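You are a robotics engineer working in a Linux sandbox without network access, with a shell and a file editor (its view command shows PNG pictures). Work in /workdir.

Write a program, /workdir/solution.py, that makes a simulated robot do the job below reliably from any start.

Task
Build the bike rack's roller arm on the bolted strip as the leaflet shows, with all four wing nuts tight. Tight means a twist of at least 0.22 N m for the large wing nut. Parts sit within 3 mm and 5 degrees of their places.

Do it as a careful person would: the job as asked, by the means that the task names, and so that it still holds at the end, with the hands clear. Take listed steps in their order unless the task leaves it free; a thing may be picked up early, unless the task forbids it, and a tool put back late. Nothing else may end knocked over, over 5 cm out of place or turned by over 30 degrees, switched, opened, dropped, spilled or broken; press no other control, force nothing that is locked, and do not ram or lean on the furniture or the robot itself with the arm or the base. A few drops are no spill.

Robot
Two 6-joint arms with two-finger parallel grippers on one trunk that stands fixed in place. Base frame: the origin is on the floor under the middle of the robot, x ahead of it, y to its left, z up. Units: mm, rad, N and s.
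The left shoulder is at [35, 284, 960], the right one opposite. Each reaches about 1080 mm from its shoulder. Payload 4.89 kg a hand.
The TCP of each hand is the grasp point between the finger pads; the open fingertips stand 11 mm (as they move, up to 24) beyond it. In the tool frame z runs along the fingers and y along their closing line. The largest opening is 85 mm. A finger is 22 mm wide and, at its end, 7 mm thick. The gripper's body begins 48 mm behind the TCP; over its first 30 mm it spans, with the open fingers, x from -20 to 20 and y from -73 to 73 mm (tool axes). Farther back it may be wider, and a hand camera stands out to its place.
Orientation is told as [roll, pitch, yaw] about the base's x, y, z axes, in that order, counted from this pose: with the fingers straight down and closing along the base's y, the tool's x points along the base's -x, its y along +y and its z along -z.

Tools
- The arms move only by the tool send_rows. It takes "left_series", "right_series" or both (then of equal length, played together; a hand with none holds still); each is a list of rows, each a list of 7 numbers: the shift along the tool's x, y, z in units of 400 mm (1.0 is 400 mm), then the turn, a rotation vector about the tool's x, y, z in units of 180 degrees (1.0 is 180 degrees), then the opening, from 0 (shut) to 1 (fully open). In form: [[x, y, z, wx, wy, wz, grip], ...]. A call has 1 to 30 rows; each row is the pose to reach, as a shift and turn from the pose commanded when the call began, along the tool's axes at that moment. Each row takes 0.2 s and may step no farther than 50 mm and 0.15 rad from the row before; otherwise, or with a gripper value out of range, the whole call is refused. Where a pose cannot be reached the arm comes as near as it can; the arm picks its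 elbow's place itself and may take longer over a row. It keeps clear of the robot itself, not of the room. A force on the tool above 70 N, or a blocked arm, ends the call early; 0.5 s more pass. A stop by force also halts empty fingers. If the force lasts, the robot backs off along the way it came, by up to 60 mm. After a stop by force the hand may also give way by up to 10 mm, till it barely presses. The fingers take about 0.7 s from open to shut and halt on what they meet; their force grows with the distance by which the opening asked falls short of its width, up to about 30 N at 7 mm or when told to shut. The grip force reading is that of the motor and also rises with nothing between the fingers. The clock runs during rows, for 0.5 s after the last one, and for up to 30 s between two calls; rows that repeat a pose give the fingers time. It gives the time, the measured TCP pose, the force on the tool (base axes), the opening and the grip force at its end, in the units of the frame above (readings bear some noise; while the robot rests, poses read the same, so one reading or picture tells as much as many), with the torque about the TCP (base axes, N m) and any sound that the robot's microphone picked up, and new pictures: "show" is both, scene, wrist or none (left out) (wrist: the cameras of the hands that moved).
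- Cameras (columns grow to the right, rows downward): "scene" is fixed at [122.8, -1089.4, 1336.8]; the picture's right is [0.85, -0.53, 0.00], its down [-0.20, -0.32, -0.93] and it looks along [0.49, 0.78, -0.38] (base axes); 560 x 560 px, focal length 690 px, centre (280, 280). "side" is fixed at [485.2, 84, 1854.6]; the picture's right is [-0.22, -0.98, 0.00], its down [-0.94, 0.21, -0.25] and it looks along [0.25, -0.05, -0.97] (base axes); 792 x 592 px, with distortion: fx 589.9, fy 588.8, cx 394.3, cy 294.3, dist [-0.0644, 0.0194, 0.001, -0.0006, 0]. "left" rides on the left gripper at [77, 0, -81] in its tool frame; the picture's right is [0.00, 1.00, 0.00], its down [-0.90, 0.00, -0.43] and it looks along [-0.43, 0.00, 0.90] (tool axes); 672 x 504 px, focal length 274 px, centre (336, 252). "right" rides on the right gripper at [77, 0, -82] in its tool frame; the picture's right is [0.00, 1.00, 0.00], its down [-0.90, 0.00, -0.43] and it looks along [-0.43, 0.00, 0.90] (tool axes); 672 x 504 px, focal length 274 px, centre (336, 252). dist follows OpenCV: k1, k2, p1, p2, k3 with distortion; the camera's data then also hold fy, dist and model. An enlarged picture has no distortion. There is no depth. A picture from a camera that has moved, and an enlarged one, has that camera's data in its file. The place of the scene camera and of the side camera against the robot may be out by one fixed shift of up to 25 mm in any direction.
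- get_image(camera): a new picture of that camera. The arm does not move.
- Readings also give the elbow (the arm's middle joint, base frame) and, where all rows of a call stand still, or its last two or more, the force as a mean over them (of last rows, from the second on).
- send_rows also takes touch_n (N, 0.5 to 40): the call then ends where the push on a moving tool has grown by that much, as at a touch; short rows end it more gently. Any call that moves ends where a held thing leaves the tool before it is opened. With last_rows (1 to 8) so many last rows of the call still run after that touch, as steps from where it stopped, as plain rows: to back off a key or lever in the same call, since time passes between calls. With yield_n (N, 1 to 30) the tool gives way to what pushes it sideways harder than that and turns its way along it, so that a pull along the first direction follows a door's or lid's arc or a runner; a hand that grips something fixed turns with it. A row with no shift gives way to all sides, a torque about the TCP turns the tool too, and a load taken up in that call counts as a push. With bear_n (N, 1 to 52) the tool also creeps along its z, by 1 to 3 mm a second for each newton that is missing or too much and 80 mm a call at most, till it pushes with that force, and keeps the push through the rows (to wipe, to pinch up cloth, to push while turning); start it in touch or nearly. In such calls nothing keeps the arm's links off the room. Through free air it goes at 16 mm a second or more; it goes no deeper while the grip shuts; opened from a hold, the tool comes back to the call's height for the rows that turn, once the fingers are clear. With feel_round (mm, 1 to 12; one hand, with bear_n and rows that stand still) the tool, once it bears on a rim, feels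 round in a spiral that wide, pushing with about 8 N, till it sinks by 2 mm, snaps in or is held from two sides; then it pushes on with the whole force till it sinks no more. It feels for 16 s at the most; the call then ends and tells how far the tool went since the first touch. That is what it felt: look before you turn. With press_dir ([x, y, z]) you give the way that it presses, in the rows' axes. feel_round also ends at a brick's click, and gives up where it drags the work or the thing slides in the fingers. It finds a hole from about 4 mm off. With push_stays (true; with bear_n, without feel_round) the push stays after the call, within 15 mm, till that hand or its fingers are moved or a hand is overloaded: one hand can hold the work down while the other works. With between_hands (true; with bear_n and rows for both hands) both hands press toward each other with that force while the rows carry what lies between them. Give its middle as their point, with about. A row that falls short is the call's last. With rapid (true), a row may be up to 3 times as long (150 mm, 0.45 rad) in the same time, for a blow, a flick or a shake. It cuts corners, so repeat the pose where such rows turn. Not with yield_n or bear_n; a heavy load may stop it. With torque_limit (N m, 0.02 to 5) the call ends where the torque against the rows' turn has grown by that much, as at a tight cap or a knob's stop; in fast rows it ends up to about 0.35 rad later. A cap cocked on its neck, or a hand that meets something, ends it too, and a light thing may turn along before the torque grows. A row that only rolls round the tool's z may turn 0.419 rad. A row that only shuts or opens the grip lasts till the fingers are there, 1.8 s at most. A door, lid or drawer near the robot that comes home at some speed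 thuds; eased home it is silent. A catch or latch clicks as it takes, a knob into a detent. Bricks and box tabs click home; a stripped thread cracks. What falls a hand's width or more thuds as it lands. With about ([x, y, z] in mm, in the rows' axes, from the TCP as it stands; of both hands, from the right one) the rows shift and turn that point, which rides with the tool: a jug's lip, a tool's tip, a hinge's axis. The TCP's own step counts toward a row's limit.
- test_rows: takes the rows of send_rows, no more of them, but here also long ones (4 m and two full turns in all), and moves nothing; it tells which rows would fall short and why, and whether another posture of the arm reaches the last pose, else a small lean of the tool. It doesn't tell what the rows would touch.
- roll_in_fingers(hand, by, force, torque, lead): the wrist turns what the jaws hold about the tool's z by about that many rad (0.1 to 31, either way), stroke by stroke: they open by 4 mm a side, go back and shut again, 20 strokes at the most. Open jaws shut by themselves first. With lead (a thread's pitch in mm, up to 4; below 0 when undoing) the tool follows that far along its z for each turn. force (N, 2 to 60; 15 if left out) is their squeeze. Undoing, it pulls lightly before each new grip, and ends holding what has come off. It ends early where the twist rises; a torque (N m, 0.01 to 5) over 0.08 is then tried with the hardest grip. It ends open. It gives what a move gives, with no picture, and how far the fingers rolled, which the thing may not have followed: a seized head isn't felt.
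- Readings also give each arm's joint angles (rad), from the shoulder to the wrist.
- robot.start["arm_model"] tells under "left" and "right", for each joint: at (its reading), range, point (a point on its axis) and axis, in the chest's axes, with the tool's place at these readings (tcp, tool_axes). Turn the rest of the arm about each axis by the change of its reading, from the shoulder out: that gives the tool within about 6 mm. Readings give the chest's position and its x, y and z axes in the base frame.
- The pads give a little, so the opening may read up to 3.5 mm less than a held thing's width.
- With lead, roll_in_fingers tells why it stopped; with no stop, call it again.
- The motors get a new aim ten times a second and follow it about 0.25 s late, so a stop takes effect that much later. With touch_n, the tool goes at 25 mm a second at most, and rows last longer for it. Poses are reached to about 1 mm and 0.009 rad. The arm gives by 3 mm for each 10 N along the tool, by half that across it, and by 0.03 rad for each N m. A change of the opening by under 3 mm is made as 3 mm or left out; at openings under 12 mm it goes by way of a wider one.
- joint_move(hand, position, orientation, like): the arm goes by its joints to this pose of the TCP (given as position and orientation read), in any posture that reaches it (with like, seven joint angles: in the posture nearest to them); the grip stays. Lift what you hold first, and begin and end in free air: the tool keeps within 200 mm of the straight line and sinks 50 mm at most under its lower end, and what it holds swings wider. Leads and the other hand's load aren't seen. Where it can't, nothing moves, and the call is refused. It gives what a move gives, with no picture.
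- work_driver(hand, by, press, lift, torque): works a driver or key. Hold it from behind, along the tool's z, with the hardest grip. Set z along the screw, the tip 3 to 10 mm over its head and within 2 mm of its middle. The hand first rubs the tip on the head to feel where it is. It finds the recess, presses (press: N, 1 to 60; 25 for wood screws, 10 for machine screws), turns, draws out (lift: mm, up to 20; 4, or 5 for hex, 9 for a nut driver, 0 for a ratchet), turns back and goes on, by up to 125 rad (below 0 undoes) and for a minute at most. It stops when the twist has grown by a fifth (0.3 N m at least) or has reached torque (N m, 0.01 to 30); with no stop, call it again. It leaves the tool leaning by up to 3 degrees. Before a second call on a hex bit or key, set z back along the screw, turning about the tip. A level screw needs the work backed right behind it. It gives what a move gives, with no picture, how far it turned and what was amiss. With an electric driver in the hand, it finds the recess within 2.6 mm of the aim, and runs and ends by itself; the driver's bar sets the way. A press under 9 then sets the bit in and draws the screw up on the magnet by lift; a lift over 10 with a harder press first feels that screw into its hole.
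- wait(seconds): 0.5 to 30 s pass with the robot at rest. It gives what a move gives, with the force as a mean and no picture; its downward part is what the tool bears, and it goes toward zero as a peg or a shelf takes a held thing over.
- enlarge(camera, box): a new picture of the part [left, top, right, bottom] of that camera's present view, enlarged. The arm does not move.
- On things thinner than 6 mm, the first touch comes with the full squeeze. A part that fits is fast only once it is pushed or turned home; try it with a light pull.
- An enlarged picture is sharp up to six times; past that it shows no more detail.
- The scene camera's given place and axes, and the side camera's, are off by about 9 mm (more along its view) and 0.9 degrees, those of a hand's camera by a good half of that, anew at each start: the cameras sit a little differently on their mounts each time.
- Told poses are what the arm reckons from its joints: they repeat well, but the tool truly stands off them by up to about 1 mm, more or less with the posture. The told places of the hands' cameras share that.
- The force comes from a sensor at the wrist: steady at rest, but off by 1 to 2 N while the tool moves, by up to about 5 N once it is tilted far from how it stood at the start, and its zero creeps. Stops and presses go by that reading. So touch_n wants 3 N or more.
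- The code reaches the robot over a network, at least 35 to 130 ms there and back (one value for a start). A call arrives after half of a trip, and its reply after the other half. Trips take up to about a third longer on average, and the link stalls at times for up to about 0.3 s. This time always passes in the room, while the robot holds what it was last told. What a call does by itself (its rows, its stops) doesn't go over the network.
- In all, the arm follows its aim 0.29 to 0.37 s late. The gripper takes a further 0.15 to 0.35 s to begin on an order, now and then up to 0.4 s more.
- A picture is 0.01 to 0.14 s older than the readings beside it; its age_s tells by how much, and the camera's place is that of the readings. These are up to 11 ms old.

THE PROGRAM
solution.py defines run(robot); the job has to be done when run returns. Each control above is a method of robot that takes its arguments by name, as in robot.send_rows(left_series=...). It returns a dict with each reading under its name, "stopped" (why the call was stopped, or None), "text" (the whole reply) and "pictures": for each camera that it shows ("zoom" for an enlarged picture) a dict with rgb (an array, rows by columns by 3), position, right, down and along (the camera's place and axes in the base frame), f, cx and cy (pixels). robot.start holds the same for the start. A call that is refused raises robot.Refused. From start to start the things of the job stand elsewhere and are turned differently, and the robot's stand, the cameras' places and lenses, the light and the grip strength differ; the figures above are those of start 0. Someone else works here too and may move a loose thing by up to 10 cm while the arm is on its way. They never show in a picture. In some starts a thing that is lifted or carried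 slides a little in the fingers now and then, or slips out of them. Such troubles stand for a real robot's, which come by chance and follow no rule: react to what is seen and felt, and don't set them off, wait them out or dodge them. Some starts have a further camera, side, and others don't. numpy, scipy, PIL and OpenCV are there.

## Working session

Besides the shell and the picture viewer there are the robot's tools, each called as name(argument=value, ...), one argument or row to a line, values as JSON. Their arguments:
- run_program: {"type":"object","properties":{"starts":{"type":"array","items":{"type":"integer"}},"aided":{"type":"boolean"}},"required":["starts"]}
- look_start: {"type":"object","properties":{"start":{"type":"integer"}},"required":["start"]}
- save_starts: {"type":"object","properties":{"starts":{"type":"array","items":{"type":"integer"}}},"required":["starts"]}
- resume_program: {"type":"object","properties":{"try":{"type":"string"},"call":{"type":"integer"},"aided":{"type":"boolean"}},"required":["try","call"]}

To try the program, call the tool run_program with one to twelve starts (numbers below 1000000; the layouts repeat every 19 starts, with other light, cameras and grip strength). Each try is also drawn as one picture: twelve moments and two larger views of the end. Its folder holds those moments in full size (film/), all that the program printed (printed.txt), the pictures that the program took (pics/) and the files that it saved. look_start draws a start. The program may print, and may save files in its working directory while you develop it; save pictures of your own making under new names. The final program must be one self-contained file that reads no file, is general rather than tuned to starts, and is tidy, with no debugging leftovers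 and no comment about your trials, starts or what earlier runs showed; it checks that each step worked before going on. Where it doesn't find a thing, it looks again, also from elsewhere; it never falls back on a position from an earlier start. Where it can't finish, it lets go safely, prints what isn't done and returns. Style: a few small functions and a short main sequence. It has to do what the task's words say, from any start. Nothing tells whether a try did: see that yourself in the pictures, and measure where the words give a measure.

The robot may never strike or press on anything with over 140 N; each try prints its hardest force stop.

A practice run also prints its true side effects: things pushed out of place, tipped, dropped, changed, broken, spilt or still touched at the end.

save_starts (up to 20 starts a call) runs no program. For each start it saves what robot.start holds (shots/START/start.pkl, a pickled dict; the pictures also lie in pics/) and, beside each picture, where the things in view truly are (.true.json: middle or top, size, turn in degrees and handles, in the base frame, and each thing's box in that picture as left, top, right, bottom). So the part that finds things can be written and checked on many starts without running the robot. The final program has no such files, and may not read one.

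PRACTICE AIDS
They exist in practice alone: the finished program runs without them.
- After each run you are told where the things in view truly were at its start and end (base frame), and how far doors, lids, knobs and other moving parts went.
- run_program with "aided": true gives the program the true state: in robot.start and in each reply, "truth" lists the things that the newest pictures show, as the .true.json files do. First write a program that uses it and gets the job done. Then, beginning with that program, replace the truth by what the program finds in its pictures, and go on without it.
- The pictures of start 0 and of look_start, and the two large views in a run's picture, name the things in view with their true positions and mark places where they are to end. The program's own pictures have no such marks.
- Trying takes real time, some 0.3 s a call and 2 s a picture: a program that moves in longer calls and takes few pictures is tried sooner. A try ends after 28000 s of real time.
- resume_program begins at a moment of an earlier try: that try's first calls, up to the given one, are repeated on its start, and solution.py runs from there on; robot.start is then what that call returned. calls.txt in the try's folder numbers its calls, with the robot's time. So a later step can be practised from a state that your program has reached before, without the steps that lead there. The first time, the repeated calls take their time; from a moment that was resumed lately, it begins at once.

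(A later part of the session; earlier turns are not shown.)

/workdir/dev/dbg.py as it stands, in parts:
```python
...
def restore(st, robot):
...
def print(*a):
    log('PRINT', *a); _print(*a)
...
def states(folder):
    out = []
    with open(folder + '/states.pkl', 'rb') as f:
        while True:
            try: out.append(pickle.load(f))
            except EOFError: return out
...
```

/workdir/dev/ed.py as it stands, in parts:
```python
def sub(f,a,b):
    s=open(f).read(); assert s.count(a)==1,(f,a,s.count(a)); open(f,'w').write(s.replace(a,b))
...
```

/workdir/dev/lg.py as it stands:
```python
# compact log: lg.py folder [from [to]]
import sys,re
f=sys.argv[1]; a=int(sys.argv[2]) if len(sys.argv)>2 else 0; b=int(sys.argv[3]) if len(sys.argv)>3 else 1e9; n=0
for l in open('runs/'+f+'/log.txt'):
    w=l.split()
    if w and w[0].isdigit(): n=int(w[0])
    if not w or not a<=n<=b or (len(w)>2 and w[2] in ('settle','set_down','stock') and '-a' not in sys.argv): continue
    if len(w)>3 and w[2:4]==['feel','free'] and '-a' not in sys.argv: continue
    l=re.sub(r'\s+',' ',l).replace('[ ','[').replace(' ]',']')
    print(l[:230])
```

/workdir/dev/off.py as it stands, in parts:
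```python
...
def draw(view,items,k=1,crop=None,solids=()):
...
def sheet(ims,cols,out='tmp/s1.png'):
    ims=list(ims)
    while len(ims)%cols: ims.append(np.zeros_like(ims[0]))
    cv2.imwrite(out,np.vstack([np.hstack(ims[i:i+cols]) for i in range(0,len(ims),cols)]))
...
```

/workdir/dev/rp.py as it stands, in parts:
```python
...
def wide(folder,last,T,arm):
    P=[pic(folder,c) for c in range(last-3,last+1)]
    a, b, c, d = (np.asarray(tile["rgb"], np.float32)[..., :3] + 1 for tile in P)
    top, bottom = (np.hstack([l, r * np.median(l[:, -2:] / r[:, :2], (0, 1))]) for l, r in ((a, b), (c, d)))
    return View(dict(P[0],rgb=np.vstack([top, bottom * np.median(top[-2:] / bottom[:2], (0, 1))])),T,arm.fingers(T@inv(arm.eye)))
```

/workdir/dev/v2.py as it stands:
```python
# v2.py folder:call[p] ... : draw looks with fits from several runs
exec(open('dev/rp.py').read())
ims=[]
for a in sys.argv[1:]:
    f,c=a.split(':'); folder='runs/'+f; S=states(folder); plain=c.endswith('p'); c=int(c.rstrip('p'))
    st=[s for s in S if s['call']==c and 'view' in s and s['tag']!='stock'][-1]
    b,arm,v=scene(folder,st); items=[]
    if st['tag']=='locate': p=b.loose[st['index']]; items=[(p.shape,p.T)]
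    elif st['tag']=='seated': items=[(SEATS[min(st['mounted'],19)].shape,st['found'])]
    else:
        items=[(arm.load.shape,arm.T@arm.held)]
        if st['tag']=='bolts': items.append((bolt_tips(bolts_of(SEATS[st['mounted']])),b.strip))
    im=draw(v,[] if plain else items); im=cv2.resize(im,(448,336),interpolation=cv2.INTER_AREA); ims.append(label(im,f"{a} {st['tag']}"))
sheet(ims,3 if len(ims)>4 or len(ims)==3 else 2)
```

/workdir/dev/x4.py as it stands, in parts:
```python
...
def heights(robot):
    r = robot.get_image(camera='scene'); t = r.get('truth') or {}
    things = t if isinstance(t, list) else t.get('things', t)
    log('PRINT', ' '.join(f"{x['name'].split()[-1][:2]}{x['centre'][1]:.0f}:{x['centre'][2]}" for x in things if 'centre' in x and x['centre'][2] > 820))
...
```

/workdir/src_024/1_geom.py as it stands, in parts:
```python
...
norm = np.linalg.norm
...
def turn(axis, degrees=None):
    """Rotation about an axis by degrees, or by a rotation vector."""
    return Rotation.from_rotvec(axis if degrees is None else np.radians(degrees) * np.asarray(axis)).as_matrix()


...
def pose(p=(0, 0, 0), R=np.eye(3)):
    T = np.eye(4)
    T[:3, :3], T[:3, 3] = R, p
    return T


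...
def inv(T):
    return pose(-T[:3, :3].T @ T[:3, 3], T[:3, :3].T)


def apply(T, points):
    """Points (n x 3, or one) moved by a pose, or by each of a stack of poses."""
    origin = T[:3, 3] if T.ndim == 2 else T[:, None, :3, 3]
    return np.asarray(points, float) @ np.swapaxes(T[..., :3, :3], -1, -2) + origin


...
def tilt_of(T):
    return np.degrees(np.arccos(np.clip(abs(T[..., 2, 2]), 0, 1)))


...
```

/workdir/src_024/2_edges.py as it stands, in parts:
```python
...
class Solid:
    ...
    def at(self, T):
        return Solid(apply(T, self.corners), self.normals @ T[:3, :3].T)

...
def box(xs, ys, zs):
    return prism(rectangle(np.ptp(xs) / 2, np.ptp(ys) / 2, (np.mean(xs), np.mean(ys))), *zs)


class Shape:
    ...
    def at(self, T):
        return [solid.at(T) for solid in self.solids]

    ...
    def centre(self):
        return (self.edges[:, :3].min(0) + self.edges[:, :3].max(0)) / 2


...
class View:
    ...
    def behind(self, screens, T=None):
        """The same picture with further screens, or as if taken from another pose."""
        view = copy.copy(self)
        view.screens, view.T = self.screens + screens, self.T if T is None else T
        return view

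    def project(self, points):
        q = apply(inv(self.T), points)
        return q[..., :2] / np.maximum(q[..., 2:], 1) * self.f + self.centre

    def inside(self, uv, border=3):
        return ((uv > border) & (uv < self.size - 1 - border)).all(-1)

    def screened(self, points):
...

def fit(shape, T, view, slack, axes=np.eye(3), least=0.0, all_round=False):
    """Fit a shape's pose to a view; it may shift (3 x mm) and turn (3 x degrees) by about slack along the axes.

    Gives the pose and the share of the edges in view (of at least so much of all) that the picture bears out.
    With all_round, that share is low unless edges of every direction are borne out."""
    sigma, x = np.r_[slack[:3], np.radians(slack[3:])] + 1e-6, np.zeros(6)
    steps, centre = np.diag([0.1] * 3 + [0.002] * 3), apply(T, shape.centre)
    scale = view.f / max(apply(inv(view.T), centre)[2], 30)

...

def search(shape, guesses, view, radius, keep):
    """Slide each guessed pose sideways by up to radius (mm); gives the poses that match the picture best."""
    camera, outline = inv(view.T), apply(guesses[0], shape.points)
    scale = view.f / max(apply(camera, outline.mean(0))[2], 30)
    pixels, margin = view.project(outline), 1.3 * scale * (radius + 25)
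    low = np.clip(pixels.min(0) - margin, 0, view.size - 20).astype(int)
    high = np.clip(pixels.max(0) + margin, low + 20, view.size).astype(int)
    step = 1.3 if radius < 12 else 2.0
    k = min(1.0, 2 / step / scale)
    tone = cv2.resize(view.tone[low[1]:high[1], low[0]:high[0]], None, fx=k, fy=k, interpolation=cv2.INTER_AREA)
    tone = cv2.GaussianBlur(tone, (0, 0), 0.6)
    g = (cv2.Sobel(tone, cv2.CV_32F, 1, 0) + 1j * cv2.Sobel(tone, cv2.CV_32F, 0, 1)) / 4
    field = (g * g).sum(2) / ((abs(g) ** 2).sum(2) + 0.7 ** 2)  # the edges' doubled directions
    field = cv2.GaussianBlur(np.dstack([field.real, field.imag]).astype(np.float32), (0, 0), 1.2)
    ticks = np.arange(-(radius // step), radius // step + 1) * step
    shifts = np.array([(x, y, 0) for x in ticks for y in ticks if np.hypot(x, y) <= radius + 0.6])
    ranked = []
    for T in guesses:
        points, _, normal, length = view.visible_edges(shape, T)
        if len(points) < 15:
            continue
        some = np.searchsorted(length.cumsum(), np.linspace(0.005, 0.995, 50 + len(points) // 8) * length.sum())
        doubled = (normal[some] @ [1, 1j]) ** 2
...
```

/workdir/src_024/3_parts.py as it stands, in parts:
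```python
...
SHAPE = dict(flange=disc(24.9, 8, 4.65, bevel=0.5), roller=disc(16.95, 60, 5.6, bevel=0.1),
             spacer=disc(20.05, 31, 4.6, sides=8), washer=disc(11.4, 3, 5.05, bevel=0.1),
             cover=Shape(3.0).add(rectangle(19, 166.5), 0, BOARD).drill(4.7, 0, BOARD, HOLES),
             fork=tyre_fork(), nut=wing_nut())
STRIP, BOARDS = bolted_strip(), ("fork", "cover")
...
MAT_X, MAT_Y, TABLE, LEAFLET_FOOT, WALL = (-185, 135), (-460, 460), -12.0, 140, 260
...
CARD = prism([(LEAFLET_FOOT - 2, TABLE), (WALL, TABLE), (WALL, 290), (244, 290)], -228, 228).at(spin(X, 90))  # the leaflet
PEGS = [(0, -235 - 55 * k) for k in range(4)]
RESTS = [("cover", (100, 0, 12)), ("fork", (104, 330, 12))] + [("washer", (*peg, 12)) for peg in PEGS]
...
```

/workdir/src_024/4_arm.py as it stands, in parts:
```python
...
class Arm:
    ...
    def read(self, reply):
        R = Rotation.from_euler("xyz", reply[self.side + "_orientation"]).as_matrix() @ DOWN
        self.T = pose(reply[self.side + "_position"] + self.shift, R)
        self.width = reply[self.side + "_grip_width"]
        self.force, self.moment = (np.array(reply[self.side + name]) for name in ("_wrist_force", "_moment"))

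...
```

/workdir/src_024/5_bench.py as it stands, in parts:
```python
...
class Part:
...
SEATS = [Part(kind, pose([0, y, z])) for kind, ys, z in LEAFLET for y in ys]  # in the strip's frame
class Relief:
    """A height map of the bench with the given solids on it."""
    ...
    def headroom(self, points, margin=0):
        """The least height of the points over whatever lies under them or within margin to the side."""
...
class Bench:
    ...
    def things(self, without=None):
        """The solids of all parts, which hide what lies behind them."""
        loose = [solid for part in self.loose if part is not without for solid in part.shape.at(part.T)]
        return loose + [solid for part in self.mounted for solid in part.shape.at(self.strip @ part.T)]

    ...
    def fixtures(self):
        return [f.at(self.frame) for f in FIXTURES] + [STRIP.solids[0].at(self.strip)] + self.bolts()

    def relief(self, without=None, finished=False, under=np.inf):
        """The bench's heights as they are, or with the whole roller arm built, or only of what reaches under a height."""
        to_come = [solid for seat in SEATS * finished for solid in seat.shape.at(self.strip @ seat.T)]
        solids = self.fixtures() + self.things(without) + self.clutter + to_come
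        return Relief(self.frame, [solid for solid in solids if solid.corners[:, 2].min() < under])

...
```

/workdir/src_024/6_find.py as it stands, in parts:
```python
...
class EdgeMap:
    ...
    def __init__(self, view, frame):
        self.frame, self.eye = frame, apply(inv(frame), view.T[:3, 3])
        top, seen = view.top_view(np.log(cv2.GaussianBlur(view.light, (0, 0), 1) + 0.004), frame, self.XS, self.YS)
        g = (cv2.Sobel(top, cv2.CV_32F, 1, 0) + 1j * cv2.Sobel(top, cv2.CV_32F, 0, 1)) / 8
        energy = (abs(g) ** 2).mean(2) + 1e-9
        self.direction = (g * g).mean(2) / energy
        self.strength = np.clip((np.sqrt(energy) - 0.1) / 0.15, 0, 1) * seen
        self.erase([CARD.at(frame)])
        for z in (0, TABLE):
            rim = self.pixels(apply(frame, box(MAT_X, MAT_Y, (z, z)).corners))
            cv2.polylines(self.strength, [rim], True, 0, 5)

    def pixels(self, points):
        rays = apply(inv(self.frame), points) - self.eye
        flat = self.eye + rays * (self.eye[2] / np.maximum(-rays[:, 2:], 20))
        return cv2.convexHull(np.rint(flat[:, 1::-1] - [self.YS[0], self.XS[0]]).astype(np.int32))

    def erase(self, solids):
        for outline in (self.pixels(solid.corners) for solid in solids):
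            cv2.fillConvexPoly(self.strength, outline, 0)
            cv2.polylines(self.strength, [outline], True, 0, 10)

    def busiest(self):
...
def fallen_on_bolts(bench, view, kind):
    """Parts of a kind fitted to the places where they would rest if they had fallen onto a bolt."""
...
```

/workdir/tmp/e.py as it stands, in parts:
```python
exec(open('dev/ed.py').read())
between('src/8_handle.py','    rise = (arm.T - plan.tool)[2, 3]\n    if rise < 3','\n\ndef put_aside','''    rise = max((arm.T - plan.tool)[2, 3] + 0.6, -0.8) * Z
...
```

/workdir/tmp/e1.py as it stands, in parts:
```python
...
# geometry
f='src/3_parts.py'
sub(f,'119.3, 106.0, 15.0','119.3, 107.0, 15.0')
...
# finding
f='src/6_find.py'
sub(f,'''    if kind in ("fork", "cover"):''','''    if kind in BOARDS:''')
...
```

```bash
cd /workdir && export OMP_NUM_THREADS=1; cat > dev/s3.py <<'E'
exec(open('dev/rp.py').read())
for a in sys.argv[1:]:
    f,c=a.split(':'); c=int(c); S=states('runs/'+f); L=[l.split() for l in open('runs/'+f+'/calls.txt')]; t={int(w[0]):float(w[1]) for w in L if w[0].isdigit()}
    pre=[s for s in S if s['call']<c and s['tag']=='locate'][-1]; k,T=pre['loose'][pre['index']][:2]; F=inv(pre['frame'])
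    post=[s for s in S if s['call']>c and s['tag']=='locate'][0]; k2,T2=post['loose'][post['index']][:2]
    print(a,k,'from',apply(F,apply(T,SHAPE[k].centre)).round(),'found',k2,apply(F,apply(T2,SHAPE[k2].centre)).round(),'tilt %.0f'%tilt_of(T2),'call len %.1f'%(t[c]-t[c-1]),'since look %.1f'%(t[c]-t[pre['call']]), c-pre['call'])
E
python3 dev/s3.py 018_start7:124 021_start5142:633 021_start5142:815 021_start5145:642 021_start5145:654 021_start96:571 021_start97:90 021_start97:135 024_start108:446 024_start108:569 024_start5017:75 024_start5020:101 024_start5020:360 024_start5023:340
```

```text
018_start7:124 flange from [-54. 305.   3.] found flange [-19.  17.  25.] tilt 75 call len 3.1 since look 10.7 4
021_start5142:633 nut from [-181. -182.    8.] found nut [-140. -344.    8.] tilt 90 call len 3.4 since look 13.0 5
021_start5142:815 nut from [-110.  123.   11.] found nut [-79. 146.   7.] tilt 64 call len 4.6 since look 10.3 5
021_start5145:642 washer from [  -3. -260.    1.] found washer [ -12. -255.    1.] tilt 0 call len 1.4 since look 4.1 3
021_start5145:654 washer from [ -11. -255.    1.] found washer [   1. -141.  109.] tilt 9 call len 4.1 since look 5.7 2
021_start96:571 nut from [-104. -176.    8.] found nut [-140. -167.    8.] tilt 90 call len 4.0 since look 7.6 3
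021_start97:90 roller from [-65.  82.  32.] found roller [-65.  80.  32.] tilt 1 call len 1.9 since look 4.7 3
021_start97:135 flange from [-93. 380.   4.] found flange [-71. 283.   4.] tilt 0 call len 3.4 since look 6.8 3
024_start108:446 nut from [ -66. -364.    8.] found nut [-108. -252.    8.] tilt 90 call len 3.9 since look 8.6 3
024_start108:569 nut from [-124. -179.   10.] found nut [-126. -177.   11.] tilt 1 call len 2.2 since look 7.4 5
024_start5017:75 roller from [-122.  147.   32.] found roller [-119.  140.   33.] tilt 1 call len 1.7 since look 5.0 3
024_start5020:101 roller from [-132.   80.   32.] found roller [-132.   82.   33.] tilt 1 call len 1.9 since look 4.8 3
024_start5020:360 fork from [ 73. 331.  19.] found fork [ 63. 410.  15.] tilt 9 call len 2.2 since look 4.7 2
024_start5023:340 washer from [ -11. -217.    0.] found washer [ -17. -219.    1.] tilt 1 call len 1.2 since look 4.8 3
```

```bash
cd /workdir && export OMP_NUM_THREADS=1; python3 dev/lg.py 024_start5017 340 473 -a | grep -v "settle\|feel free" | cut -c1-170 | head -70
```

```text
 342 709.4 feel touch left [0.8 0.2 6.] F [1.2 -0.3 1.4] 
 343 711.5 feel touch left [-0. 0.2 6.] F [0.6 -0.1 1.4] 
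 344 713.7 feel touch left [0.3 0.2 6.] F [1.3 -0.1 1.2] 
 345 715.7 feel touch left [-0.5 -0.3 6.] F [1.3 -0.3 1.5] 
 346 717.7 feel touch left [-0.6 0.8 6.] F [0.9 0.3 1.3] 
 347 719.6 feel touch left [-1.4 -0.2 6.2] F [-0.1 0.8 0.6] 
 348 721.6 feel touch left [1.2 -0. 6.] F [0.8 -0.1 0.9] 
 349 723.5 feel touch left [-0.3 -1. 6.3] F [0.7 -0.5 0.5] 
 350 725.7 feel touch left [-0.8 1.9 5.9] F [0.6 -0.1 1.] 
 351 727.8 feel touch left [-0.1 -0.2 6.2] F [0. 0. 0.5] 
 354 730.6 hold True tight 0.74 broad 0.73 d[-0.5 -0. -0.1] a[-0. 0.1 -0.] w 23.20 
 354 730.6 bolts 0.82 d[-0.2 0. 0.] a[0. -0. 0.2] total d[0.1 0.2 0.1] a[0. -0. 0.3] 
 355 732.1 PRINT DROP washer [0. 142. 124.] 
 357 733.4 seated None 0.36 d[2.9 -1.3 0.2] a[-0. -0. 0.] 
 358 733.4 seated 8.00 0.57 d[-4. -0.2 11.5] a[-0. 0. 0.] 
 360 736.7 shut 7.60 F [0.4 -0.7 1.3] 
 361 738.1 PRINT Trying again: the fingers missed the washer. 
 367 750.0 stock 0.2s lacks ['washer'] clutter 10 wa0.95 wa0.89 wa0.79 nu0.66 nu0.64 nu0.69 nu0.82 
 367 750.0 odd 0.7s washer 0.75 [0. 142. 110.] t5 
 367 750.0 pick washer left cost 86 tilt 5 twist 18 open 31 grasp 5 
 370 756.2 locate washer 26 0.71 d[0.3 0.1 -1.2] a[-0.7 5. -0.1] at [0.8 141.6 108.3] r0 e90 
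 372 761.2 feel touch left [0.3 0.7 2.7] F [0. 0.5 1.7] 
 373 762.9 shut 7.60 F [-0.5 0.6 6.] 
 374 764.8 PRINT Trying again: the fingers missed the washer. 
 379 767.9 stock 0.2s lacks [] clutter 10 wa0.95 wa0.89 wa0.79 nu0.66 nu0.64 nu0.69 nu0.82 wa0.71 
 379 767.9 PRINT FELL INTO PLACE 
 379 767.9 === seat 13 washer [45. 107.] cpu 62 16:18:25 
 379 767.9 pick washer right cost 18 tilt 0 twist 14 open 34 grasp 0 
 383 780.6 locate washer 26 0.75 d[0.5 0. -0.] a[-0.4 -0.1 0.2] at [0.4 -290.2 13.2] r-0 e90 
 385 784.6 locate washer 7 0.79 d[0.1 0.2 0.2] a[0.1 0.1 0.1] at [0.5 -290. 13.4] r-0 e90 
 386 786.3 shut 23.90 F [0.6 -0.1 0.4] 
 386 786.3 picked True w 23.90 of 24 
 388 790.9 hold True tight 0.76 broad 0.77 d[-0. -0. -0.] a[-0.2 -0.1 -0.] w 23.90 
 388 790.9 bolts 0.88 d[-0.8 -0.4 0.1] a[0. 0. -0.4] total d[-0.2 -0.1 0.3] a[0. -0. -0.1] 
 395 800.1 seated 0 0.85 d[0.3 0.2 -0.1] a[0.1 0. 0.] 
 395 800.1 === seat 14 washer [-45. 107.] cpu 63 16:19:39 
 395 800.1 pick washer right cost 18 tilt 0 twist 23 open 34 grasp 0 
 398 806.7 locate washer 26 0.72 d[0.8 0.2 -0.] a[-0.4 -0. -0.9] at [0.5 -400.2 13.3] r-0 e90 
 400 810.7 locate washer 7 0.79 d[0.1 0.4 -0.1] a[-0. -0.1 0.9] at [0.6 -399.8 13.2] r-0 e90 
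 402 813.6 shut 23.90 F [0. -0.2 -0.1] 
 402 813.6 picked True w 23.90 of 24 
 403 818.1 SOUND heard: thud 
 403 818.1 PRINT DROP washer [4. -132. 149.] 
 403 818.1 PRINT Trying again: dropped. 
 408 821.7 stock 0.3s lacks ['washer'] clutter 10 wa0.95 nu0.66 nu0.65 nu0.69 nu0.82 
 408 821.7 odd 0.9s washer 
 413 825.4 stock 0.4s lacks ['washer'] clutter 12 wa0.95 nu0.66 nu0.65 nu0.79 nu0.61 
 413 825.4 odd 0.9s washer 
 418 829.7 stock 0.2s lacks ['washer'] clutter 12 wa0.95 nu0.66 nu0.65 nu0.79 nu0.63 
 418 829.7 odd 0.9s washer 
 423 834.3 stock 0.4s lacks ['washer'] clutter 14 wa0.76 nu0.66 nu0.65 nu0.79 nu0.63 
 423 834.3 odd 1.0s washer 0.62 [-3. -234. 21.] t35 
 428 839.4 stock 0.2s lacks ['washer'] clutter 14 nu0.66 nu0.65 nu0.79 nu0.63 wa0.80 
 428 839.4 odd 0.8s washer 
 433 845.5 stock 0.4s lacks ['washer'] clutter 11 nu0.66 nu0.86 nu0.79 nu0.65 wa0.78 
 433 845.5 odd 0.4s washer 0.63 [0. -238. 21.] t31 
 439 856.4 stock 0.2s lacks ['washer'] clutter 11 nu0.66 nu0.86 nu0.79 nu0.65 wa0.63/31 
 439 856.4 odd 0.6s washer 
 444 860.1 stock 0.1s lacks ['washer'] clutter 11 nu0.66 nu0.86 nu0.79 nu0.65 wa0.63/31 
 444 860.1 odd 0.4s washer 
 449 863.7 stock 0.1s lacks ['washer'] clutter 11 nu0.66 nu0.86 nu0.79 nu0.65 wa0.63/31 
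 449 863.7 odd 0.0s washer 
 449 863.7 pick washer right cost 22 tilt 5 twist 84 open 38 grasp 4 
 453 874.9 locate washer 26 0.88 d[1. 4.5 -6.3] a[-30.1 4.6 0.7] at [1.2 -233.4 14.3] r-0 e89 
 453 874.9 picked False w 38.00 of 24 
 453 874.9 pick washer right cost 21 tilt 1 twist 82 open 34 grasp 0 
 456 878.7 locate washer 26 0.87 d[0. -0.5 0.1] a[0.1 0. -0.] at [1.2 -233.9 14.4] r-0 e89 
 458 882.7 locate washer 7 0.72 d[0.1 0.6 0.2] a[0.2 -0.2 0.] at [1.3 -233.3 14.6] r-0 e89 
 459 884.3 shut 23.60 F [0. -0.3 0.1] 
 459 884.3 picked True w 23.60 of 24 
```

```bash
cd /workdir && export OMP_NUM_THREADS=1; cat > dev/o2.py <<'E'
exec(open('dev/rp.py').read())
f=sys.argv[1]; S=states('runs/'+f); ims=[]
for c in map(int,sys.argv[2:]):
    st=[s for s in S if s['call']==c and s['tag']=='odd'][-1]; b=restore(st,None); arm=min(b.arms,key=lambda a:norm((a.T@a.eye-st['view'])[:3,3]))
    v=wide('runs/'+f,c,st['view'],arm); kind=SEATS[len(b.mounted)].kind
    P=list(fallen_on_bolts(b,v.behind(b.things()),kind))
    print(c,apply(inv(b.frame),v.T[:3,3]).round(),[(round(p.share,2),apply(inv(b.frame),p.centre).round(1)) for p in P])
    uv=v.project(P[0].centre[None])[0].astype(int); im=draw(v,[]); 
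    if v.inside(uv,60): ims.append(cv2.resize(im[uv[1]-60:uv[1]+60,uv[0]-60:uv[0]+60],(300,300)))
sheet(ims,4)
E
python3 dev/o2.py 024_start5017 408 413 418 423 428 433 439 444 449
```

```text
408 [ -78. -132.  454.] [(np.float64(0.22), array([ -1.2, -45.9, 108.8])), (np.float64(0.19), array([   0. , -143.1,  108.8]))]
413 [-105. -245.  454.] [(np.float64(0.23), array([ -1.4, -46.7, 108.7])), (np.float64(0.21), array([  -1.6, -142.4,  108.9]))]
418 [  5. -99. 454.] [(np.float64(0.23), array([ -0.6, -45.2, 108.8])), (np.float64(0.26), array([  -0.8, -140.7,  108.8]))]
423 [-250. -150.  453.] [(np.float64(0.27), array([ -2.8, -45.9, 108.7])), (0.0, array([  -0.5, -141.6,  108.8]))]
428 [-40.  53. 454.] [(np.float64(0.18), array([ -0.1, -46. , 108.7])), (np.float64(0.26), array([  -1. , -139.4,  108.9]))]
433 [ -22. -451.  452.] [(0.0, array([ -0.4, -45.1, 108.8])), (0.0, array([  -0.5, -141.6,  108.8]))]
439 [-250.  154.  460.] [(np.float64(0.18), array([  2.8, -46.4, 109. ])), (np.float64(0.21), array([   0.8, -144.1,  108.7]))]
444 [-104.  249.  459.] [(0.0, array([ -0.4, -45.1, 108.8])), (0.0, array([  -0.5, -141.6,  108.8]))]
449 [-19. 454. 459.] [(0.0, array([ -0.4, -45.1, 108.8])), (0.0, array([  -0.5, -141.6,  108.8]))]
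```

View /workdir/tmp/s1.png

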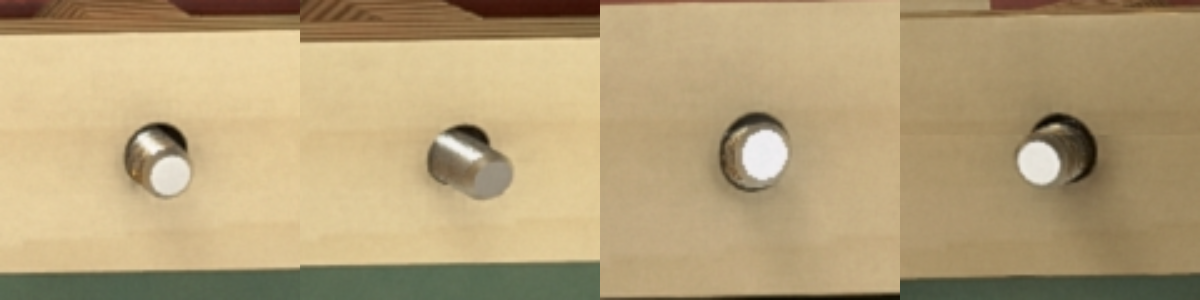

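```bash
cd /workdir && export OMP_NUM_THREADS=1; python3 dev/lg.py 024_start5017 515 612 -a | grep -v "settle\|stock" | cut -c1-150 | head -48; python3 dev/v2.py 024_start5017:458p 024_start5017:461p 024_start5017:370 024_start5017:525 
```

```text
 519 980.6 odd 1.4s washer 0.66 [-5. 41. 114.] t8 
 519 980.6 pick washer right cost 25 tilt 9 twist -8 open 34 grasp 2 
 522 988.1 locate washer 26 0.74 d[3.4 3.9 -2.7] a[-3.2 10.4 0.9] at [-1.8 44.9 111.4] r-2 e87 
 522 988.1 picked False w 33.70 of 24 
 522 988.1 pick washer right cost 96 tilt 3 twist 81 open 31 grasp 5 
 525 996.5 locate washer 26 0.86 d[1.6 -0.1 -1.5] a[0.3 -1.6 -0.5] at [-0.2 44.7 109.9] r-2 e88 
 526 999.2 feel free left [0.4 -0.7 -0.2] F [0.8 -0.2 -0.4] 
 527 1001.4 feel touch left [-0.4 0.5 1.7] F [0.3 -0.1 0.4] 
 528 1003.1 shut 14.80 F [2.9 0.2 4.] 
 529 1005.0 PRINT Trying again: the fingers missed the washer. 
 534 1010.3 pick washer right cost 146 tilt 13 twist 122 open 31 grasp 7 
 537 1020.6 locate washer 26 0.65 d[1. -0.1 -0.2] a[-0.6 -8.5 -3.] at [0.8 44.6 109.7] r1 e83 
 538 1023.4 feel free left [0.3 0.1 0.6] F [0.6 -0.6 0.2] 
 539 1025.5 feel free left [-0.3 0.4 0.1] F [0.9 0.1 0.6] 
 541 1028.3 shut 7.20 F [0.2 -0.7 1.5] 
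 542 1030.0 PRINT Trying again: the fingers missed the washer. 
 548 1037.7 pick washer right cost 142 tilt 8 twist -12 open 31 grasp 7 
 551 1045.1 locate washer 26 0.76 d[-1.5 0.2 0.6] a[1. 8.1 4.1] at [-0.7 44.8 110.3] r-2 e88 
 552 1048.1 feel free left [-0.2 0.5 -0.1] F [0.2 0. -0.5] 
 553 1050.0 feel free left [-0. -0.5 0.2] F [0.6 -0.1 -0.1] 
 555 1052.6 shut 7.60 F [0.7 -0.2 -0.4] 
 556 1054.1 PRINT Trying again: the fingers missed the washer. 
 561 1057.2 pick washer right cost 201 tilt 32 twist -42 open 31 grasp 9 
 564 1063.9 locate washer 26 0.98 d[1. 0.5 -1.9] a[-1. 0.3 0.2] at [0.3 45.3 108.4] r-1 e88 
 565 1066.5 feel free left [-0.1 0.1 -0.2] F [0.4 0.3 0.4] 
 566 1068.5 feel free left [-0. -0. 0.3] F [-0.2 0.5 0.2] 
 568 1071.0 shut 7.60 F [0.2 0.4 1.] 
 569 1072.5 PRINT Trying again: the fingers missed the washer. 
 574 1076.3 pick washer right cost 251 tilt 16 twist 19 open 30 grasp 7 
 577 1082.2 locate washer 26 0.83 d[-0.3 -0.5 2.7] a[-4.2 -0.1 -3.5] at [0. 44.8 111.1] r3 e86 
 578 1085.2 feel free left [0. -0.8 -0.2] F [0.4 -0.1 0.7] 
 579 1087.1 feel free left [0.3 0.4 0.4] F [0.4 0.3 0.1] 
 581 1089.9 shut 7.60 F [0.8 0.1 -0.2] 
 582 1091.4 PRINT Trying again: the fingers missed the washer. 
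 587 1094.5 pick washer right cost 205 tilt 4 twist 46 open 31 grasp 5 
 590 1101.9 locate washer 26 0.75 d[-1. -0.5 0.2] a[0.5 -4.7 -2.6] at [-1. 44.3 111.3] r3 e86 
 591 1104.7 feel free left [-0.2 0.3 0.5] F [0.7 -0.6 0.1] 
 592 1106.8 feel free left [-0. 0.4 0.5] F [0.9 -0.8 0.4] 
 594 1109.8 shut 7.60 F [2.4 -0.6 2.] 
 595 1111.5 PRINT Trying again: the fingers missed the washer. 
 600 1115.4 pick washer right cost 248 tilt 33 twist 165 open 31 grasp 9 
 604 1128.5 locate washer 26 0.86 d[0.9 1.6 -1.4] a[3.8 10.3 -6.] at [-0.1 45.9 110.] r-2 e82 
 604 1128.5 picked False w 31.10 of 24 
 604 1128.5 pick washer right cost 315 tilt 34 twist -69 open 30 grasp 9 
 608 1144.6 locate washer 26 0.63 d[0.1 0. -0.9] a[-1.4 -0.7 0.3] at [-0. 45.9 109.] r-1 e83 
 609 1147.3 feel free left [0.1 0.8 -0.4] F [0.4 1. 0.1] 
 610 1149.1 feel touch left [0.1 -0.3 2.9] F [0.7 0.6 0.5] 
 611 1150.8 shut 7.90 F [-0.8 -1.9 5.5] 
```

```bash
cd /workdir && export OMP_NUM_THREADS=1
python3 - <<'E'
exec(open('dev/ed.py').read())
sub('src/2_edges.py',"step = 1.3 if radius < 12 else 2.0","step = 1.3 if radius < 12 else max(2.0, radius / 17)")
E
bash dev/mk.sh; head -22 dev/off.py; cat src/1_geom.py | sed -n 1,77p
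cat > dev/b1.py <<'E'
exec(open('dev/rp.py').read())
TRUE={'024_start5016':(758,-40,783),'024_start5019':(737,-50,863),'024_start5021':(710,111,813)}
def cases(f,n=9):
    S=states('runs/'+f)
    for st in [s for s in S if s['tag']=='odd' and SEATS[s['mounted']].kind in BOARDS][:n]:
        b=restore(st,None); arm=min(b.arms,key=lambda a:norm((a.T@a.eye-st['view'])[:3,3]))
        yield st['call'],b,wide('runs/'+f,st['call'],st['view'],arm),SEATS[len(b.mounted)].kind
if __name__=='__main__' and len(sys.argv)==1:
  for f in TRUE:
    for c,b,v,kind in cases(f,4):
        print(f,c,kind,apply(inv(b.frame),TRUE[f]).round(),'cam',apply(inv(b.frame),v.T[:3,3]).round(),'clutter',[apply(inv(b.frame),k.centre)[:2].round().astype(int).tolist() for k in b.clutter if apply(inv(b.frame),k.centre)[1]>-500])
E
python3 dev/b1.py
```

```text
# offline helpers
import glob, json, sys, os, pickle, time
for _f in sorted(glob.glob('/workdir/src/[0-9]*.py')): exec(compile(open(_f).read(),_f,'exec'))
np.set_printoptions(precision=2,suppress=True,linewidth=170)
def told_pose(p): return pose(p["position"], Rotation.from_matrix(np.c_[p["right"],p["down"],p["along"]]).as_matrix())
def heading(v): return np.degrees(np.arctan2(v[1], v[0]))
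def load(f):
    p=json.load(open(f[:-4]+'.json')); p['rgb']=cv2.imread(f)[:,:,::-1].copy(); return p
def draw(view,items,k=1,crop=None,solids=()):
    im=cv2.resize(view.rgb[:,:,::-1].clip(0,255).astype(np.uint8),None,fx=k,fy=k,interpolation=cv2.INTER_CUBIC); U=[]
    for s in solids:
        uv=(view.project(s.corners)+0.5)*k-0.5; n=len(uv)//2
        for a in (uv[:n],uv[n:]): cv2.polylines(im,[(a*16).astype(np.int32)],True,(255,255,0),1,cv2.LINE_AA,4)
    for s,T in items:
        _,uv,_,_=view.visible_edges(s,T); U.append(uv)
        for u in (uv+0.5)*k-0.5: cv2.circle(im,tuple((u*16).astype(int)),14,(255,0,255),-1,cv2.LINE_AA,4)
    if crop:
        U=np.vstack(U)*k
        if len(U)==0: U=np.array([[336*k,252*k]])
        c=(U.min(0)+U.max(0))/2; r=max((U.max(0)-U.min(0)).max()*0.65,30)
        im=cv2.resize(cv2.getRectSubPix(im,(int(2*r),int(2*r)),tuple(map(float,c))),(crop,crop),interpolation=cv2.INTER_AREA)
    return im
"""Builds the bike rack's roller arm on its bolted strip, in the order of the leaflet.

Parts are found, and found again before each grasp and each insertion, by fitting edge models to the
pictures of the hand cameras. Poses are 4 x 4 matrices in mm; angles are in degrees.
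"""
import copy
import itertools
from contextlib import suppress
from dataclasses import dataclass, field, replace
from functools import cached_property, lru_cache, partial

import cv2
import numpy as np
from scipy.spatial.transform import Rotation

# ---------------------------------------------------------------- poses

X, Y, Z = np.eye(3)
norm = np.linalg.norm


def unit(v):
    return v / norm(v, axis=-1, keepdims=True)


def turn(axis, degrees=None):
    """Rotation about an axis by degrees, or by a rotation vector."""
    return Rotation.from_rotvec(axis if degrees is None else np.radians(degrees) * np.asarray(axis)).as_matrix()


def rotvec(R):
    return Rotation.from_matrix(R).as_rotvec()


def swing(a, b):
    """The shortest rotation that takes direction a to direction b."""
    return Rotation.align_vectors([b], [a])[0].as_matrix()


def pose(p=(0, 0, 0), R=np.eye(3)):
    T = np.eye(4)
    T[:3, :3], T[:3, 3] = R, p
    return T


def spin(axis, degrees):
    return pose(R=turn(axis, degrees))


def inv(T):
    return pose(-T[:3, :3].T @ T[:3, 3], T[:3, :3].T)


def apply(T, points):
    """Points (n x 3, or one) moved by a pose, or by each of a stack of poses."""
    origin = T[:3, 3] if T.ndim == 2 else T[:, None, :3, 3]
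    return np.asarray(points, float) @ np.swapaxes(T[..., :3, :3], -1, -2) + origin


def shifted(T, by):
    T = T.copy()
    T[..., :3, 3] += by
    return T


def tilt_of(T):
    return np.degrees(np.arccos(np.clip(abs(T[..., 2, 2]), 0, 1)))


def levelled(T):
    return pose(T[:3, 3], swing(T[:3, 2], Z * np.sign(T[2, 2])) @ T[:3, :3])


def angle_between(A, B):
    return np.degrees(norm(rotvec(A[:3, :3].T @ B[:3, :3])))


024_start5016 164 fork [-62. -25.  31.] cam [-148.   22.  460.] clutter [[-107, -72], [-107, 18], [-53, -15], [-26, -87], [-29, 24]]
024_start5016 169 fork [-62. -25.  31.] cam [-86. 147. 462.] clutter [[-110, -75], [-110, 15], [-32, 6], [-59, -48], [-29, -99]]
024_start5016 175 fork [-62. -25.  31.] cam [ -69. -133.  463.] clutter [[-32, -63], [-113, 24], [-110, -69], [-32, 42], [-59, -9]]
024_start5016 181 fork [-62. -25.  31.] cam [-251.  153.  461.] clutter [[-104, -75], [-104, 15], [-44, -45], [-53, -18]]
024_start5019 278 cover [ 17.  15. 111.] cam [-80.  -2. 466.] clutter [[43, 249], [43, -210]]
024_start5019 283 cover [ 17.  15. 111.] cam [ 29. -99. 465.] clutter [[43, 249]]
024_start5019 289 cover [ 17.  15. 111.] cam [ -7. 127. 458.] clutter [[19, 201]]
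024_start5019 295 cover [ 17.  15. 111.] cam [-250. -151.  464.] clutter [[109, -150]]
024_start5021 192 fork [ 41. 176.  60.] cam [-109.   57.  463.] clutter [[13, 252], [73, 174]]
024_start5021 197 fork [ 41. 176.  60.] cam [-244.  148.  464.] clutter [[73, 174], [40, 231]]
024_start5021 202 fork [ 41. 176.  60.] cam [ 32. 102. 463.] clutter [[-14, 243], [43, 165], [52, 237]]
024_start5021 207 fork [ 41. 176.  60.] cam [-99. 245. 463.] clutter [[10, 210], [52, 231], [58, 99], [70, 150]]
```

```bash
cd /workdir && export OMP_NUM_THREADS=1; cat > dev/b2.py <<'E'
import sys; _a=sys.argv; sys.argv=sys.argv+['x']
exec(open('dev/b1.py').read()); sys.argv=_a
@lru_cache(None)
def tumbles(kind):
    if kind == "cover":
        return [turn(Z, a) @ turn(X, b) @ turn(Y, c) for a in range(-24, 25, 3) for b in (-16, 0, 16) for c in range(0, 180, 22)]
    return [turn(Z, a) @ turn(Y, tilt) @ turn(Z, b - a) for tilt in range(0, 91, 18)
            for a in np.linspace(0, 360, round(20 * np.sin(np.radians(tilt))) + 2)[1:] for b in range(0, 360, 10)]
def tumbled(bench, view, kind, log=None):
    shape, eye = SHAPE[kind], view.T[:3, 3]
    below = np.r_[eye[:2], bench.frame[2, 3]] + 60 * X
    guesses = [pose(below + height * Z - R @ shape.centre, R) for R in tumbles(kind) for height in (25, 65, 110)]
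    t=time.time()
    rough=search(shape, guesses, view, 130, 16); t1=time.time()-t
    view=view.behind(bench.things())
    for T in rough:
        T0=T
        for spread in (1, 0.5, 0.25):
            centre = apply(T, shape.centre)
            steps = np.array([9, 9, 4] if kind == "fork" else [9, 11, 1.5]) * spread
            near = [pose(centre + (eye - centre) * 0.035 * spread * d, turn(np.radians(steps * k))) @ pose(-centre) @ T
                    for d in (-1, 0, 1) for k in itertools.product((-1, 0, 1), repeat=3)]
            T = (search(shape, near, view, 16 * spread, 1) + [T])[0]
        yield T0,Part(kind, *fit(shape, T, view, [3, 3, 8, 6, 6, 3], least=0.6, all_round=True)),t1
for f in sys.argv[1:]:
  ims=[]
  for c,b,v,kind in cases(f,5):
    t=time.time(); R=list(tumbled(b,v,kind)); F=inv(b.frame)
    k=int(np.argmax([r[1].share for r in R])); p=R[k][1]
    good=[i for i,r in enumerate(R) if norm(r[1].centre-TRUE[f])<8]
    print(f,c,'%.0fs %.0fs'%(R[0][2],time.time()-t),'best',k,'%.2f'%p.share,(p.centre-TRUE[f]).round(),'tilt %.0f'%tilt_of(p.T),'good',good,'other %.2f'%max([0]+[r[1].share for i,r in enumerate(R) if i not in good]),flush=True)
E
(timeout 550 python3 dev/b2.py 024_start5016 024_start5019 > tmp/a.txt 2>&1 & timeout 550 python3 dev/b2.py 024_start5021 > tmp/b.txt 2>&1; wait); cat tmp/a.txt tmp/b.txt
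```

```text
024_start5016 164 37s 43s best 14 0.85 [ 0.  1. -0.] tilt 28 good [0, 1, 2, 3, 4, 5, 7, 8, 9, 10, 12, 14, 15] other 0.42
024_start5016 169 32s 37s best 1 0.57 [120. 304.  10.] tilt 74 good [] other 0.57
024_start5016 175 32s 36s best 4 0.83 [-1.  1.  0.] tilt 28 good [0, 1, 2, 4, 5, 8] other 0.77
024_start5016 181 35s 39s best 6 0.33 [-140.   73.   18.] tilt 82 good [] other 0.33
024_start5016 187 33s 37s best 4 0.32 [-170. -146.   94.] tilt 86 good [] other 0.32
024_start5019 278 5s 13s best 9 0.87 [-1. -0.  0.] tilt 61 good [9] other 0.55
024_start5019 283 7s 14s best 5 0.71 [  8. -31.  -2.] tilt 89 good [] other 0.71
024_start5019 289 6s 14s best 9 0.76 [ -6.  12. -59.] tilt 88 good [] other 0.76
024_start5019 295 6s 10s best 9 0.33 [-234. -152.    5.] tilt 88 good [] other 0.33
024_start5019 301 6s 10s best 3 0.29 [-232.   29.  -12.] tilt 89 good [] other 0.29
024_start5021 192 38s 43s best 2 0.68 [  14. -166.    7.] tilt 66 good [] other 0.68
024_start5021 197 33s 37s best 15 0.36 [-267.  -96.  -11.] tilt 86 good [] other 0.36
024_start5021 202 31s 36s best 0 0.70 [ 52. -76.  63.] tilt 79 good [] other 0.70
024_start5021 207 34s 38s best 5 0.69 [ 24. 111. -48.] tilt 86 good [] other 0.69
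024_start5021 213 34s 38s best 6 0.71 [ 159. -345.  -61.] tilt 70 good [] other 0.71
```

```bash
cd /workdir && export OMP_NUM_THREADS=1; python3 - <<'E'
exec(open('dev/ed.py').read())
f='src/2_edges.py'
sub(f,'''def search(shape, guesses, view, radius, keep):
    """Slide each guessed pose sideways by up to radius (mm); gives the poses that match the picture best."""''',
'''def search(shape, guesses, view, radius, keep, ignored=()):
    """Slide each guessed pose sideways by up to radius (mm); gives the poses that match the picture best.

    What is seen of the ignored solids does not count."""''')
sub(f,'''    field = cv2.GaussianBlur(np.dstack([field.real, field.imag]).astype(np.float32), (0, 0), 1.2)
''','''    field = np.dstack([field.real, field.imag]).astype(np.float32)
    for solid in ignored:
        blot(field, (view.project(solid.corners) - low + 0.5) * k - 0.5, 3)
    field = cv2.GaussianBlur(field, (0, 0), 1.2)
''')
sub(f,'''def fit(shape, T, view''','''def blot(image, uv, pen):
    """Blank out the hull of these pixels."""
    hull = cv2.convexHull(np.rint(uv).astype(np.int32))
    cv2.fillConvexPoly(image, hull, 0)
    cv2.polylines(image, [hull], True, 0, pen)


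def fit(shape, T, view''')
f='src/6_find.py'
sub(f,'''        for z in (0, TABLE):
            rim = self.pixels(apply(frame, box(MAT_X, MAT_Y, (z, z)).corners))
            cv2.polylines(self.strength, [rim], True, 0, 5)

    def pixels(self, points):
        rays = apply(inv(self.frame), points) - self.eye
        flat = self.eye + rays * (self.eye[2] / np.maximum(-rays[:, 2:], 20))
        return cv2.convexHull(np.rint(flat[:, 1::-1] - [self.YS[0], self.XS[0]]).astype(np.int32))

    def erase(self, solids):
        for outline in (self.pixels(solid.corners) for solid in solids):
            cv2.fillConvexPoly(self.strength, outline, 0)
            cv2.polylines(self.strength, [outline], True, 0, 10)
''','''        self.erase([side.at(frame) for side in MAT_SIDES], 5)

    def erase(self, solids, pen=10):
        for solid in solids:
            rays = apply(inv(self.frame), solid.corners) - self.eye
            flat = self.eye + rays * (self.eye[2] / np.maximum(-rays[:, 2:], 20))
            blot(self.strength, flat[:, 1::-1] - [self.YS[0], self.XS[0]], pen)
''')
sub('src/3_parts.py','''PEGS = [''','''MAT_SIDES = [box((x, x + 0.1), MAT_Y, (TABLE, 0)) for x in MAT_X] + [box(MAT_X, (y, y + 0.1), (TABLE, 0)) for y in MAT_Y]
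PEGS = [''')
f='dev/b2.py'
sub(f,"for height in (25, 65, 110)]","for height in dict(fork=(25, 60), cover=(20, 65, 110))[kind]]")
sub(f,"rough=search(shape, guesses, view, 130, 16)","known=bench.fixtures()+bench.things()+[s.at(bench.frame) for s in MAT_SIDES+[CARD,box((-260,-215),MAT_Y,(TABLE,TABLE+1))]]; rough=search(shape, guesses, view, 130, 16, known)")
sub(f,"'good',good,","'good',good,'room',np.round([b.relief().headroom(p.points,m) for m in (-4,6)]),")
E
(timeout 550 python3 dev/b2.py 024_start5016 024_start5019 > tmp/a.txt 2>&1 & timeout 550 python3 dev/b2.py 024_start5021 > tmp/b.txt 2>&1; wait); cat tmp/a.txt tmp/b.txt
```

```text
024_start5016 164 23s 28s best 14 0.85 [ 0.  1. -0.] tilt 28 good [0, 1, 3, 4, 11, 14, 15] room [-45. -45.] other 0.43
024_start5016 169 23s 28s best 1 0.43 [ 15.  51. -32.] tilt 76 good [] room [-110. -142.] other 0.43
024_start5016 175 19s 24s best 3 0.83 [-1.  1.  0.] tilt 28 good [3, 11, 13, 15] room [-45. -45.] other 0.38
024_start5016 181 20s 25s best 9 0.36 [-21.  63. -25.] tilt 73 good [] room [-105. -105.] other 0.36
024_start5016 187 21s 26s best 3 0.48 [  2. -54. -11.] tilt 79 good [] room [-91. -91.] other 0.48
024_start5019 278 5s 12s best 5 0.79 [ 17.   2. -96.] tilt 77 good [12] room [-60. -97.] other 0.79
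024_start5019 283 6s 13s best 1 0.83 [  9. -23. -93.] tilt 89 good [] room [-117. -118.] other 0.83
024_start5019 289 5s 12s best 13 0.56 [ 2. -4. 26.] tilt 89 good [] room [2. 2.] other 0.56
024_start5019 295 6s 10s best 1 0.38 [-235. -288.   17.] tilt 88 good [] room [78. 78.] other 0.38
024_start5019 301 6s 10s best 11 0.07 [-329.  191.  -96.] tilt 83 good [] room [-45. -45.] other 0.07
024_start5021 192 23s 29s best 6 0.33 [ -3.   9. -11.] tilt 74 good [] room [-66. -66.] other 0.33
024_start5021 197 23s 27s best 13 0.34 [-355.  -42.  -62.] tilt 81 good [] room [-60. -60.] other 0.34
024_start5021 202 21s 26s best 5 0.67 [-1. -0.  1.] tilt 54 good [5, 8] room [-44. -44.] other 0.37
024_start5021 207 21s 25s best 14 0.48 [ 26.   6. -28.] tilt 73 good [] room [-57. -88.] other 0.48
024_start5021 213 22s 26s best 14 0.53 [  -9. -150.   27.] tilt 86 good [] room [ 13. -22.] other 0.53
```

```bash
cd /workdir && export OMP_NUM_THREADS=1; cat > dev/b2.py <<'E'
import sys; _a=sys.argv; sys.argv=sys.argv+['x']
exec(open('dev/b1.py').read()); sys.argv=_a
@lru_cache(None)
def tumbles(kind):
    if kind == "cover":
        return [turn(Z, a) @ turn(X, b) @ turn(Y, c) for a in range(-24, 25, 3) for b in (-16, 0, 16) for c in range(0, 180, 15)]
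    return [turn(Z, a) @ turn(Y, tilt) @ turn(Z, b - a) for tilt in range(0, 91, 18)
            for a in np.linspace(0, 360, round(20 * np.sin(np.radians(tilt))) + 2)[1:] for b in range(0, 360, 10)]
def tumbled(bench, view, kind, log=None):
    shape, eye = SHAPE[kind], view.T[:3, 3]
    t=time.time()
    known=bench.fixtures()+bench.things(); relief=Relief(bench.frame,known)
    known+=[s.at(bench.frame) for s in MAT_SIDES+[CARD]]
    spots=[thing.corners[:12].mean(0) for thing in bench.clutter if norm((thing.centre-eye)[:2])<330 and abs(apply(inv(bench.frame),thing.centre)[1])<MAT_Y[1]]
    if kind=='fork' and not spots: return
    spot,radius=(np.mean(spots,0),60) if kind=='fork' else (apply(bench.frame,[35,0,0]),85)
    ray=(eye-spot)/(eye-spot)[2] if kind=='fork' else Z
    guesses = [pose(spot + height * ray - R @ shape.centre, R) for R in tumbles(kind) for height in dict(fork=(25, 60), cover=(20, 65, 110))[kind]]
    rough=search(shape, guesses, view, radius, 24, known); t1=time.time()-t
    view=view.behind(bench.things())
    for T in rough:
        T0=T
        for spread in (1, 0.5, 0.25):
            centre = apply(T, shape.centre)
            steps = np.array([9, 9, 4] if kind == "fork" else [9, 9, 1.5]) * spread
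            near = [pose(centre + (eye - centre) * 0.035 * spread * d, turn(np.radians(steps * k))) @ pose(-centre) @ T
                    for d in (-1, 0, 1) for k in itertools.product((-1, 0, 1), repeat=3)]
            T = (search(shape, near, view, 16 * spread, 1, known*(spread>0.3)) + [T])[0]
        p=Part(kind, *fit(shape, T, view, [3, 3, 8, 6, 6, 3], least=0.6, all_round=True))
        if relief.headroom(p.points,-4)<-8 or relief.headroom(p.points,6)>8: p.share=-p.share
        yield T0,p,t1
for f in sys.argv[1:]:
  ims=[]
  for c,b,v,kind in cases(f,7):
    t=time.time(); R=list(tumbled(b,v,kind)); F=inv(b.frame)
    if not R: print(f,c,'none'); continue
    k=int(np.argmax([r[1].share for r in R])); p=R[k][1]
    good=[i for i,r in enumerate(R) if norm(r[1].centre-TRUE[f])<8]
    print(f,c,'seen %.1f'%(1-v.screened(TRUE[f]+np.random.randn(50,3)*[30,50,0]).mean()),'%.0fs %.0fs'%(R[0][2],time.time()-t),'best',k,'%.2f'%p.share,(p.centre-TRUE[f]).round(),'tilt %.0f'%tilt_of(p.T),'good',good,'other %.2f'%max([0]+[r[1].share for i,r in enumerate(R) if i not in good]),flush=True)
E
(timeout 550 python3 dev/b2.py 024_start5016 024_start5019 > tmp/a.txt 2>&1 & timeout 550 python3 dev/b2.py 024_start5021 > tmp/b.txt 2>&1; wait); cat tmp/a.txt tmp/b.txt
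```

```text
024_start5016 164 seen 1.0 22s 30s best 13 0.85 [ 0.  1. -0.] tilt 28 good [0, 1, 2, 4, 7, 8, 13, 16, 20, 21, 22] other 0.00
024_start5016 169 seen 1.0 23s 31s best 3 0.85 [-0.  1.  0.] tilt 28 good [0, 2, 3, 5, 7, 11, 12, 16, 19, 20] other 0.00
024_start5016 175 seen 1.0 21s 28s best 10 0.83 [-1.  1.  0.] tilt 28 good [0, 2, 5, 6, 7, 10, 13] other 0.31
024_start5016 181 seen 1.0 22s 29s best 2 0.88 [0. 1. 0.] tilt 28 good [1, 2, 8, 9, 22] other 0.00
024_start5016 187 seen 1.0 20s 27s best 19 0.80 [-0.  0.  0.] tilt 28 good [0, 4, 5, 7, 13, 14, 15, 16, 19, 22, 23] other 0.00
024_start5016 193 seen 0.8 21s 28s best 0 0.85 [ 0.  1. -0.] tilt 28 good [0, 2, 7, 8, 13, 16, 17] other 0.36
024_start5016 199 seen 1.0 19s 25s best 15 0.84 [-0.  1.  0.] tilt 28 good [4, 6, 15, 18, 20, 21, 22] other 0.00
024_start5019 278 seen 1.0 6s 14s best 6 0.87 [-1. -0.  0.] tilt 61 good [6] other 0.66
024_start5019 283 seen 1.0 6s 14s best 22 0.48 [ 12.  -9. -14.] tilt 78 good [] other 0.48
024_start5019 289 seen 1.0 7s 16s best 20 0.46 [ 7. -0. -8.] tilt 84 good [6, 23] other 0.46
024_start5019 295 seen 0.6 6s 13s best 12 0.97 [ 5. -0. -2.] tilt 52 good [12, 13] other 0.74
024_start5019 301 seen 0.6 6s 14s best 17 0.94 [  3. -44.   1.] tilt 52 good [0, 3, 7, 21] other 0.94
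024_start5019 307 seen 0.8 6s 13s best 22 0.84 [ 2. -8.  3.] tilt 70 good [10] other 0.84
024_start5019 313 seen 0.8 7s 15s best 10 0.93 [ 23. -11. -54.] tilt 70 good [] other 0.93
024_start5021 192 seen 1.0 21s 28s best 11 -0.17 [-10.  54. -56.] tilt 67 good [] other 0.00
024_start5021 197 seen 0.3 19s 26s best 13 0.23 [-4. -8.  3.] tilt 59 good [9, 12] other 0.23
024_start5021 202 seen 1.0 22s 29s best 0 0.67 [-1. -0.  0.] tilt 54 good [0, 6, 8, 15] other 0.00
024_start5021 207 seen 1.0 23s 30s best 0 0.80 [-1. -0.  0.] tilt 54 good [0, 4] other 0.37
024_start5021 213 seen 0.5 18s 22s best 0 0.00 [13. 80. 10.] tilt 89 good [] other 0.00
024_start5021 218 none
024_start5021 223 none
```

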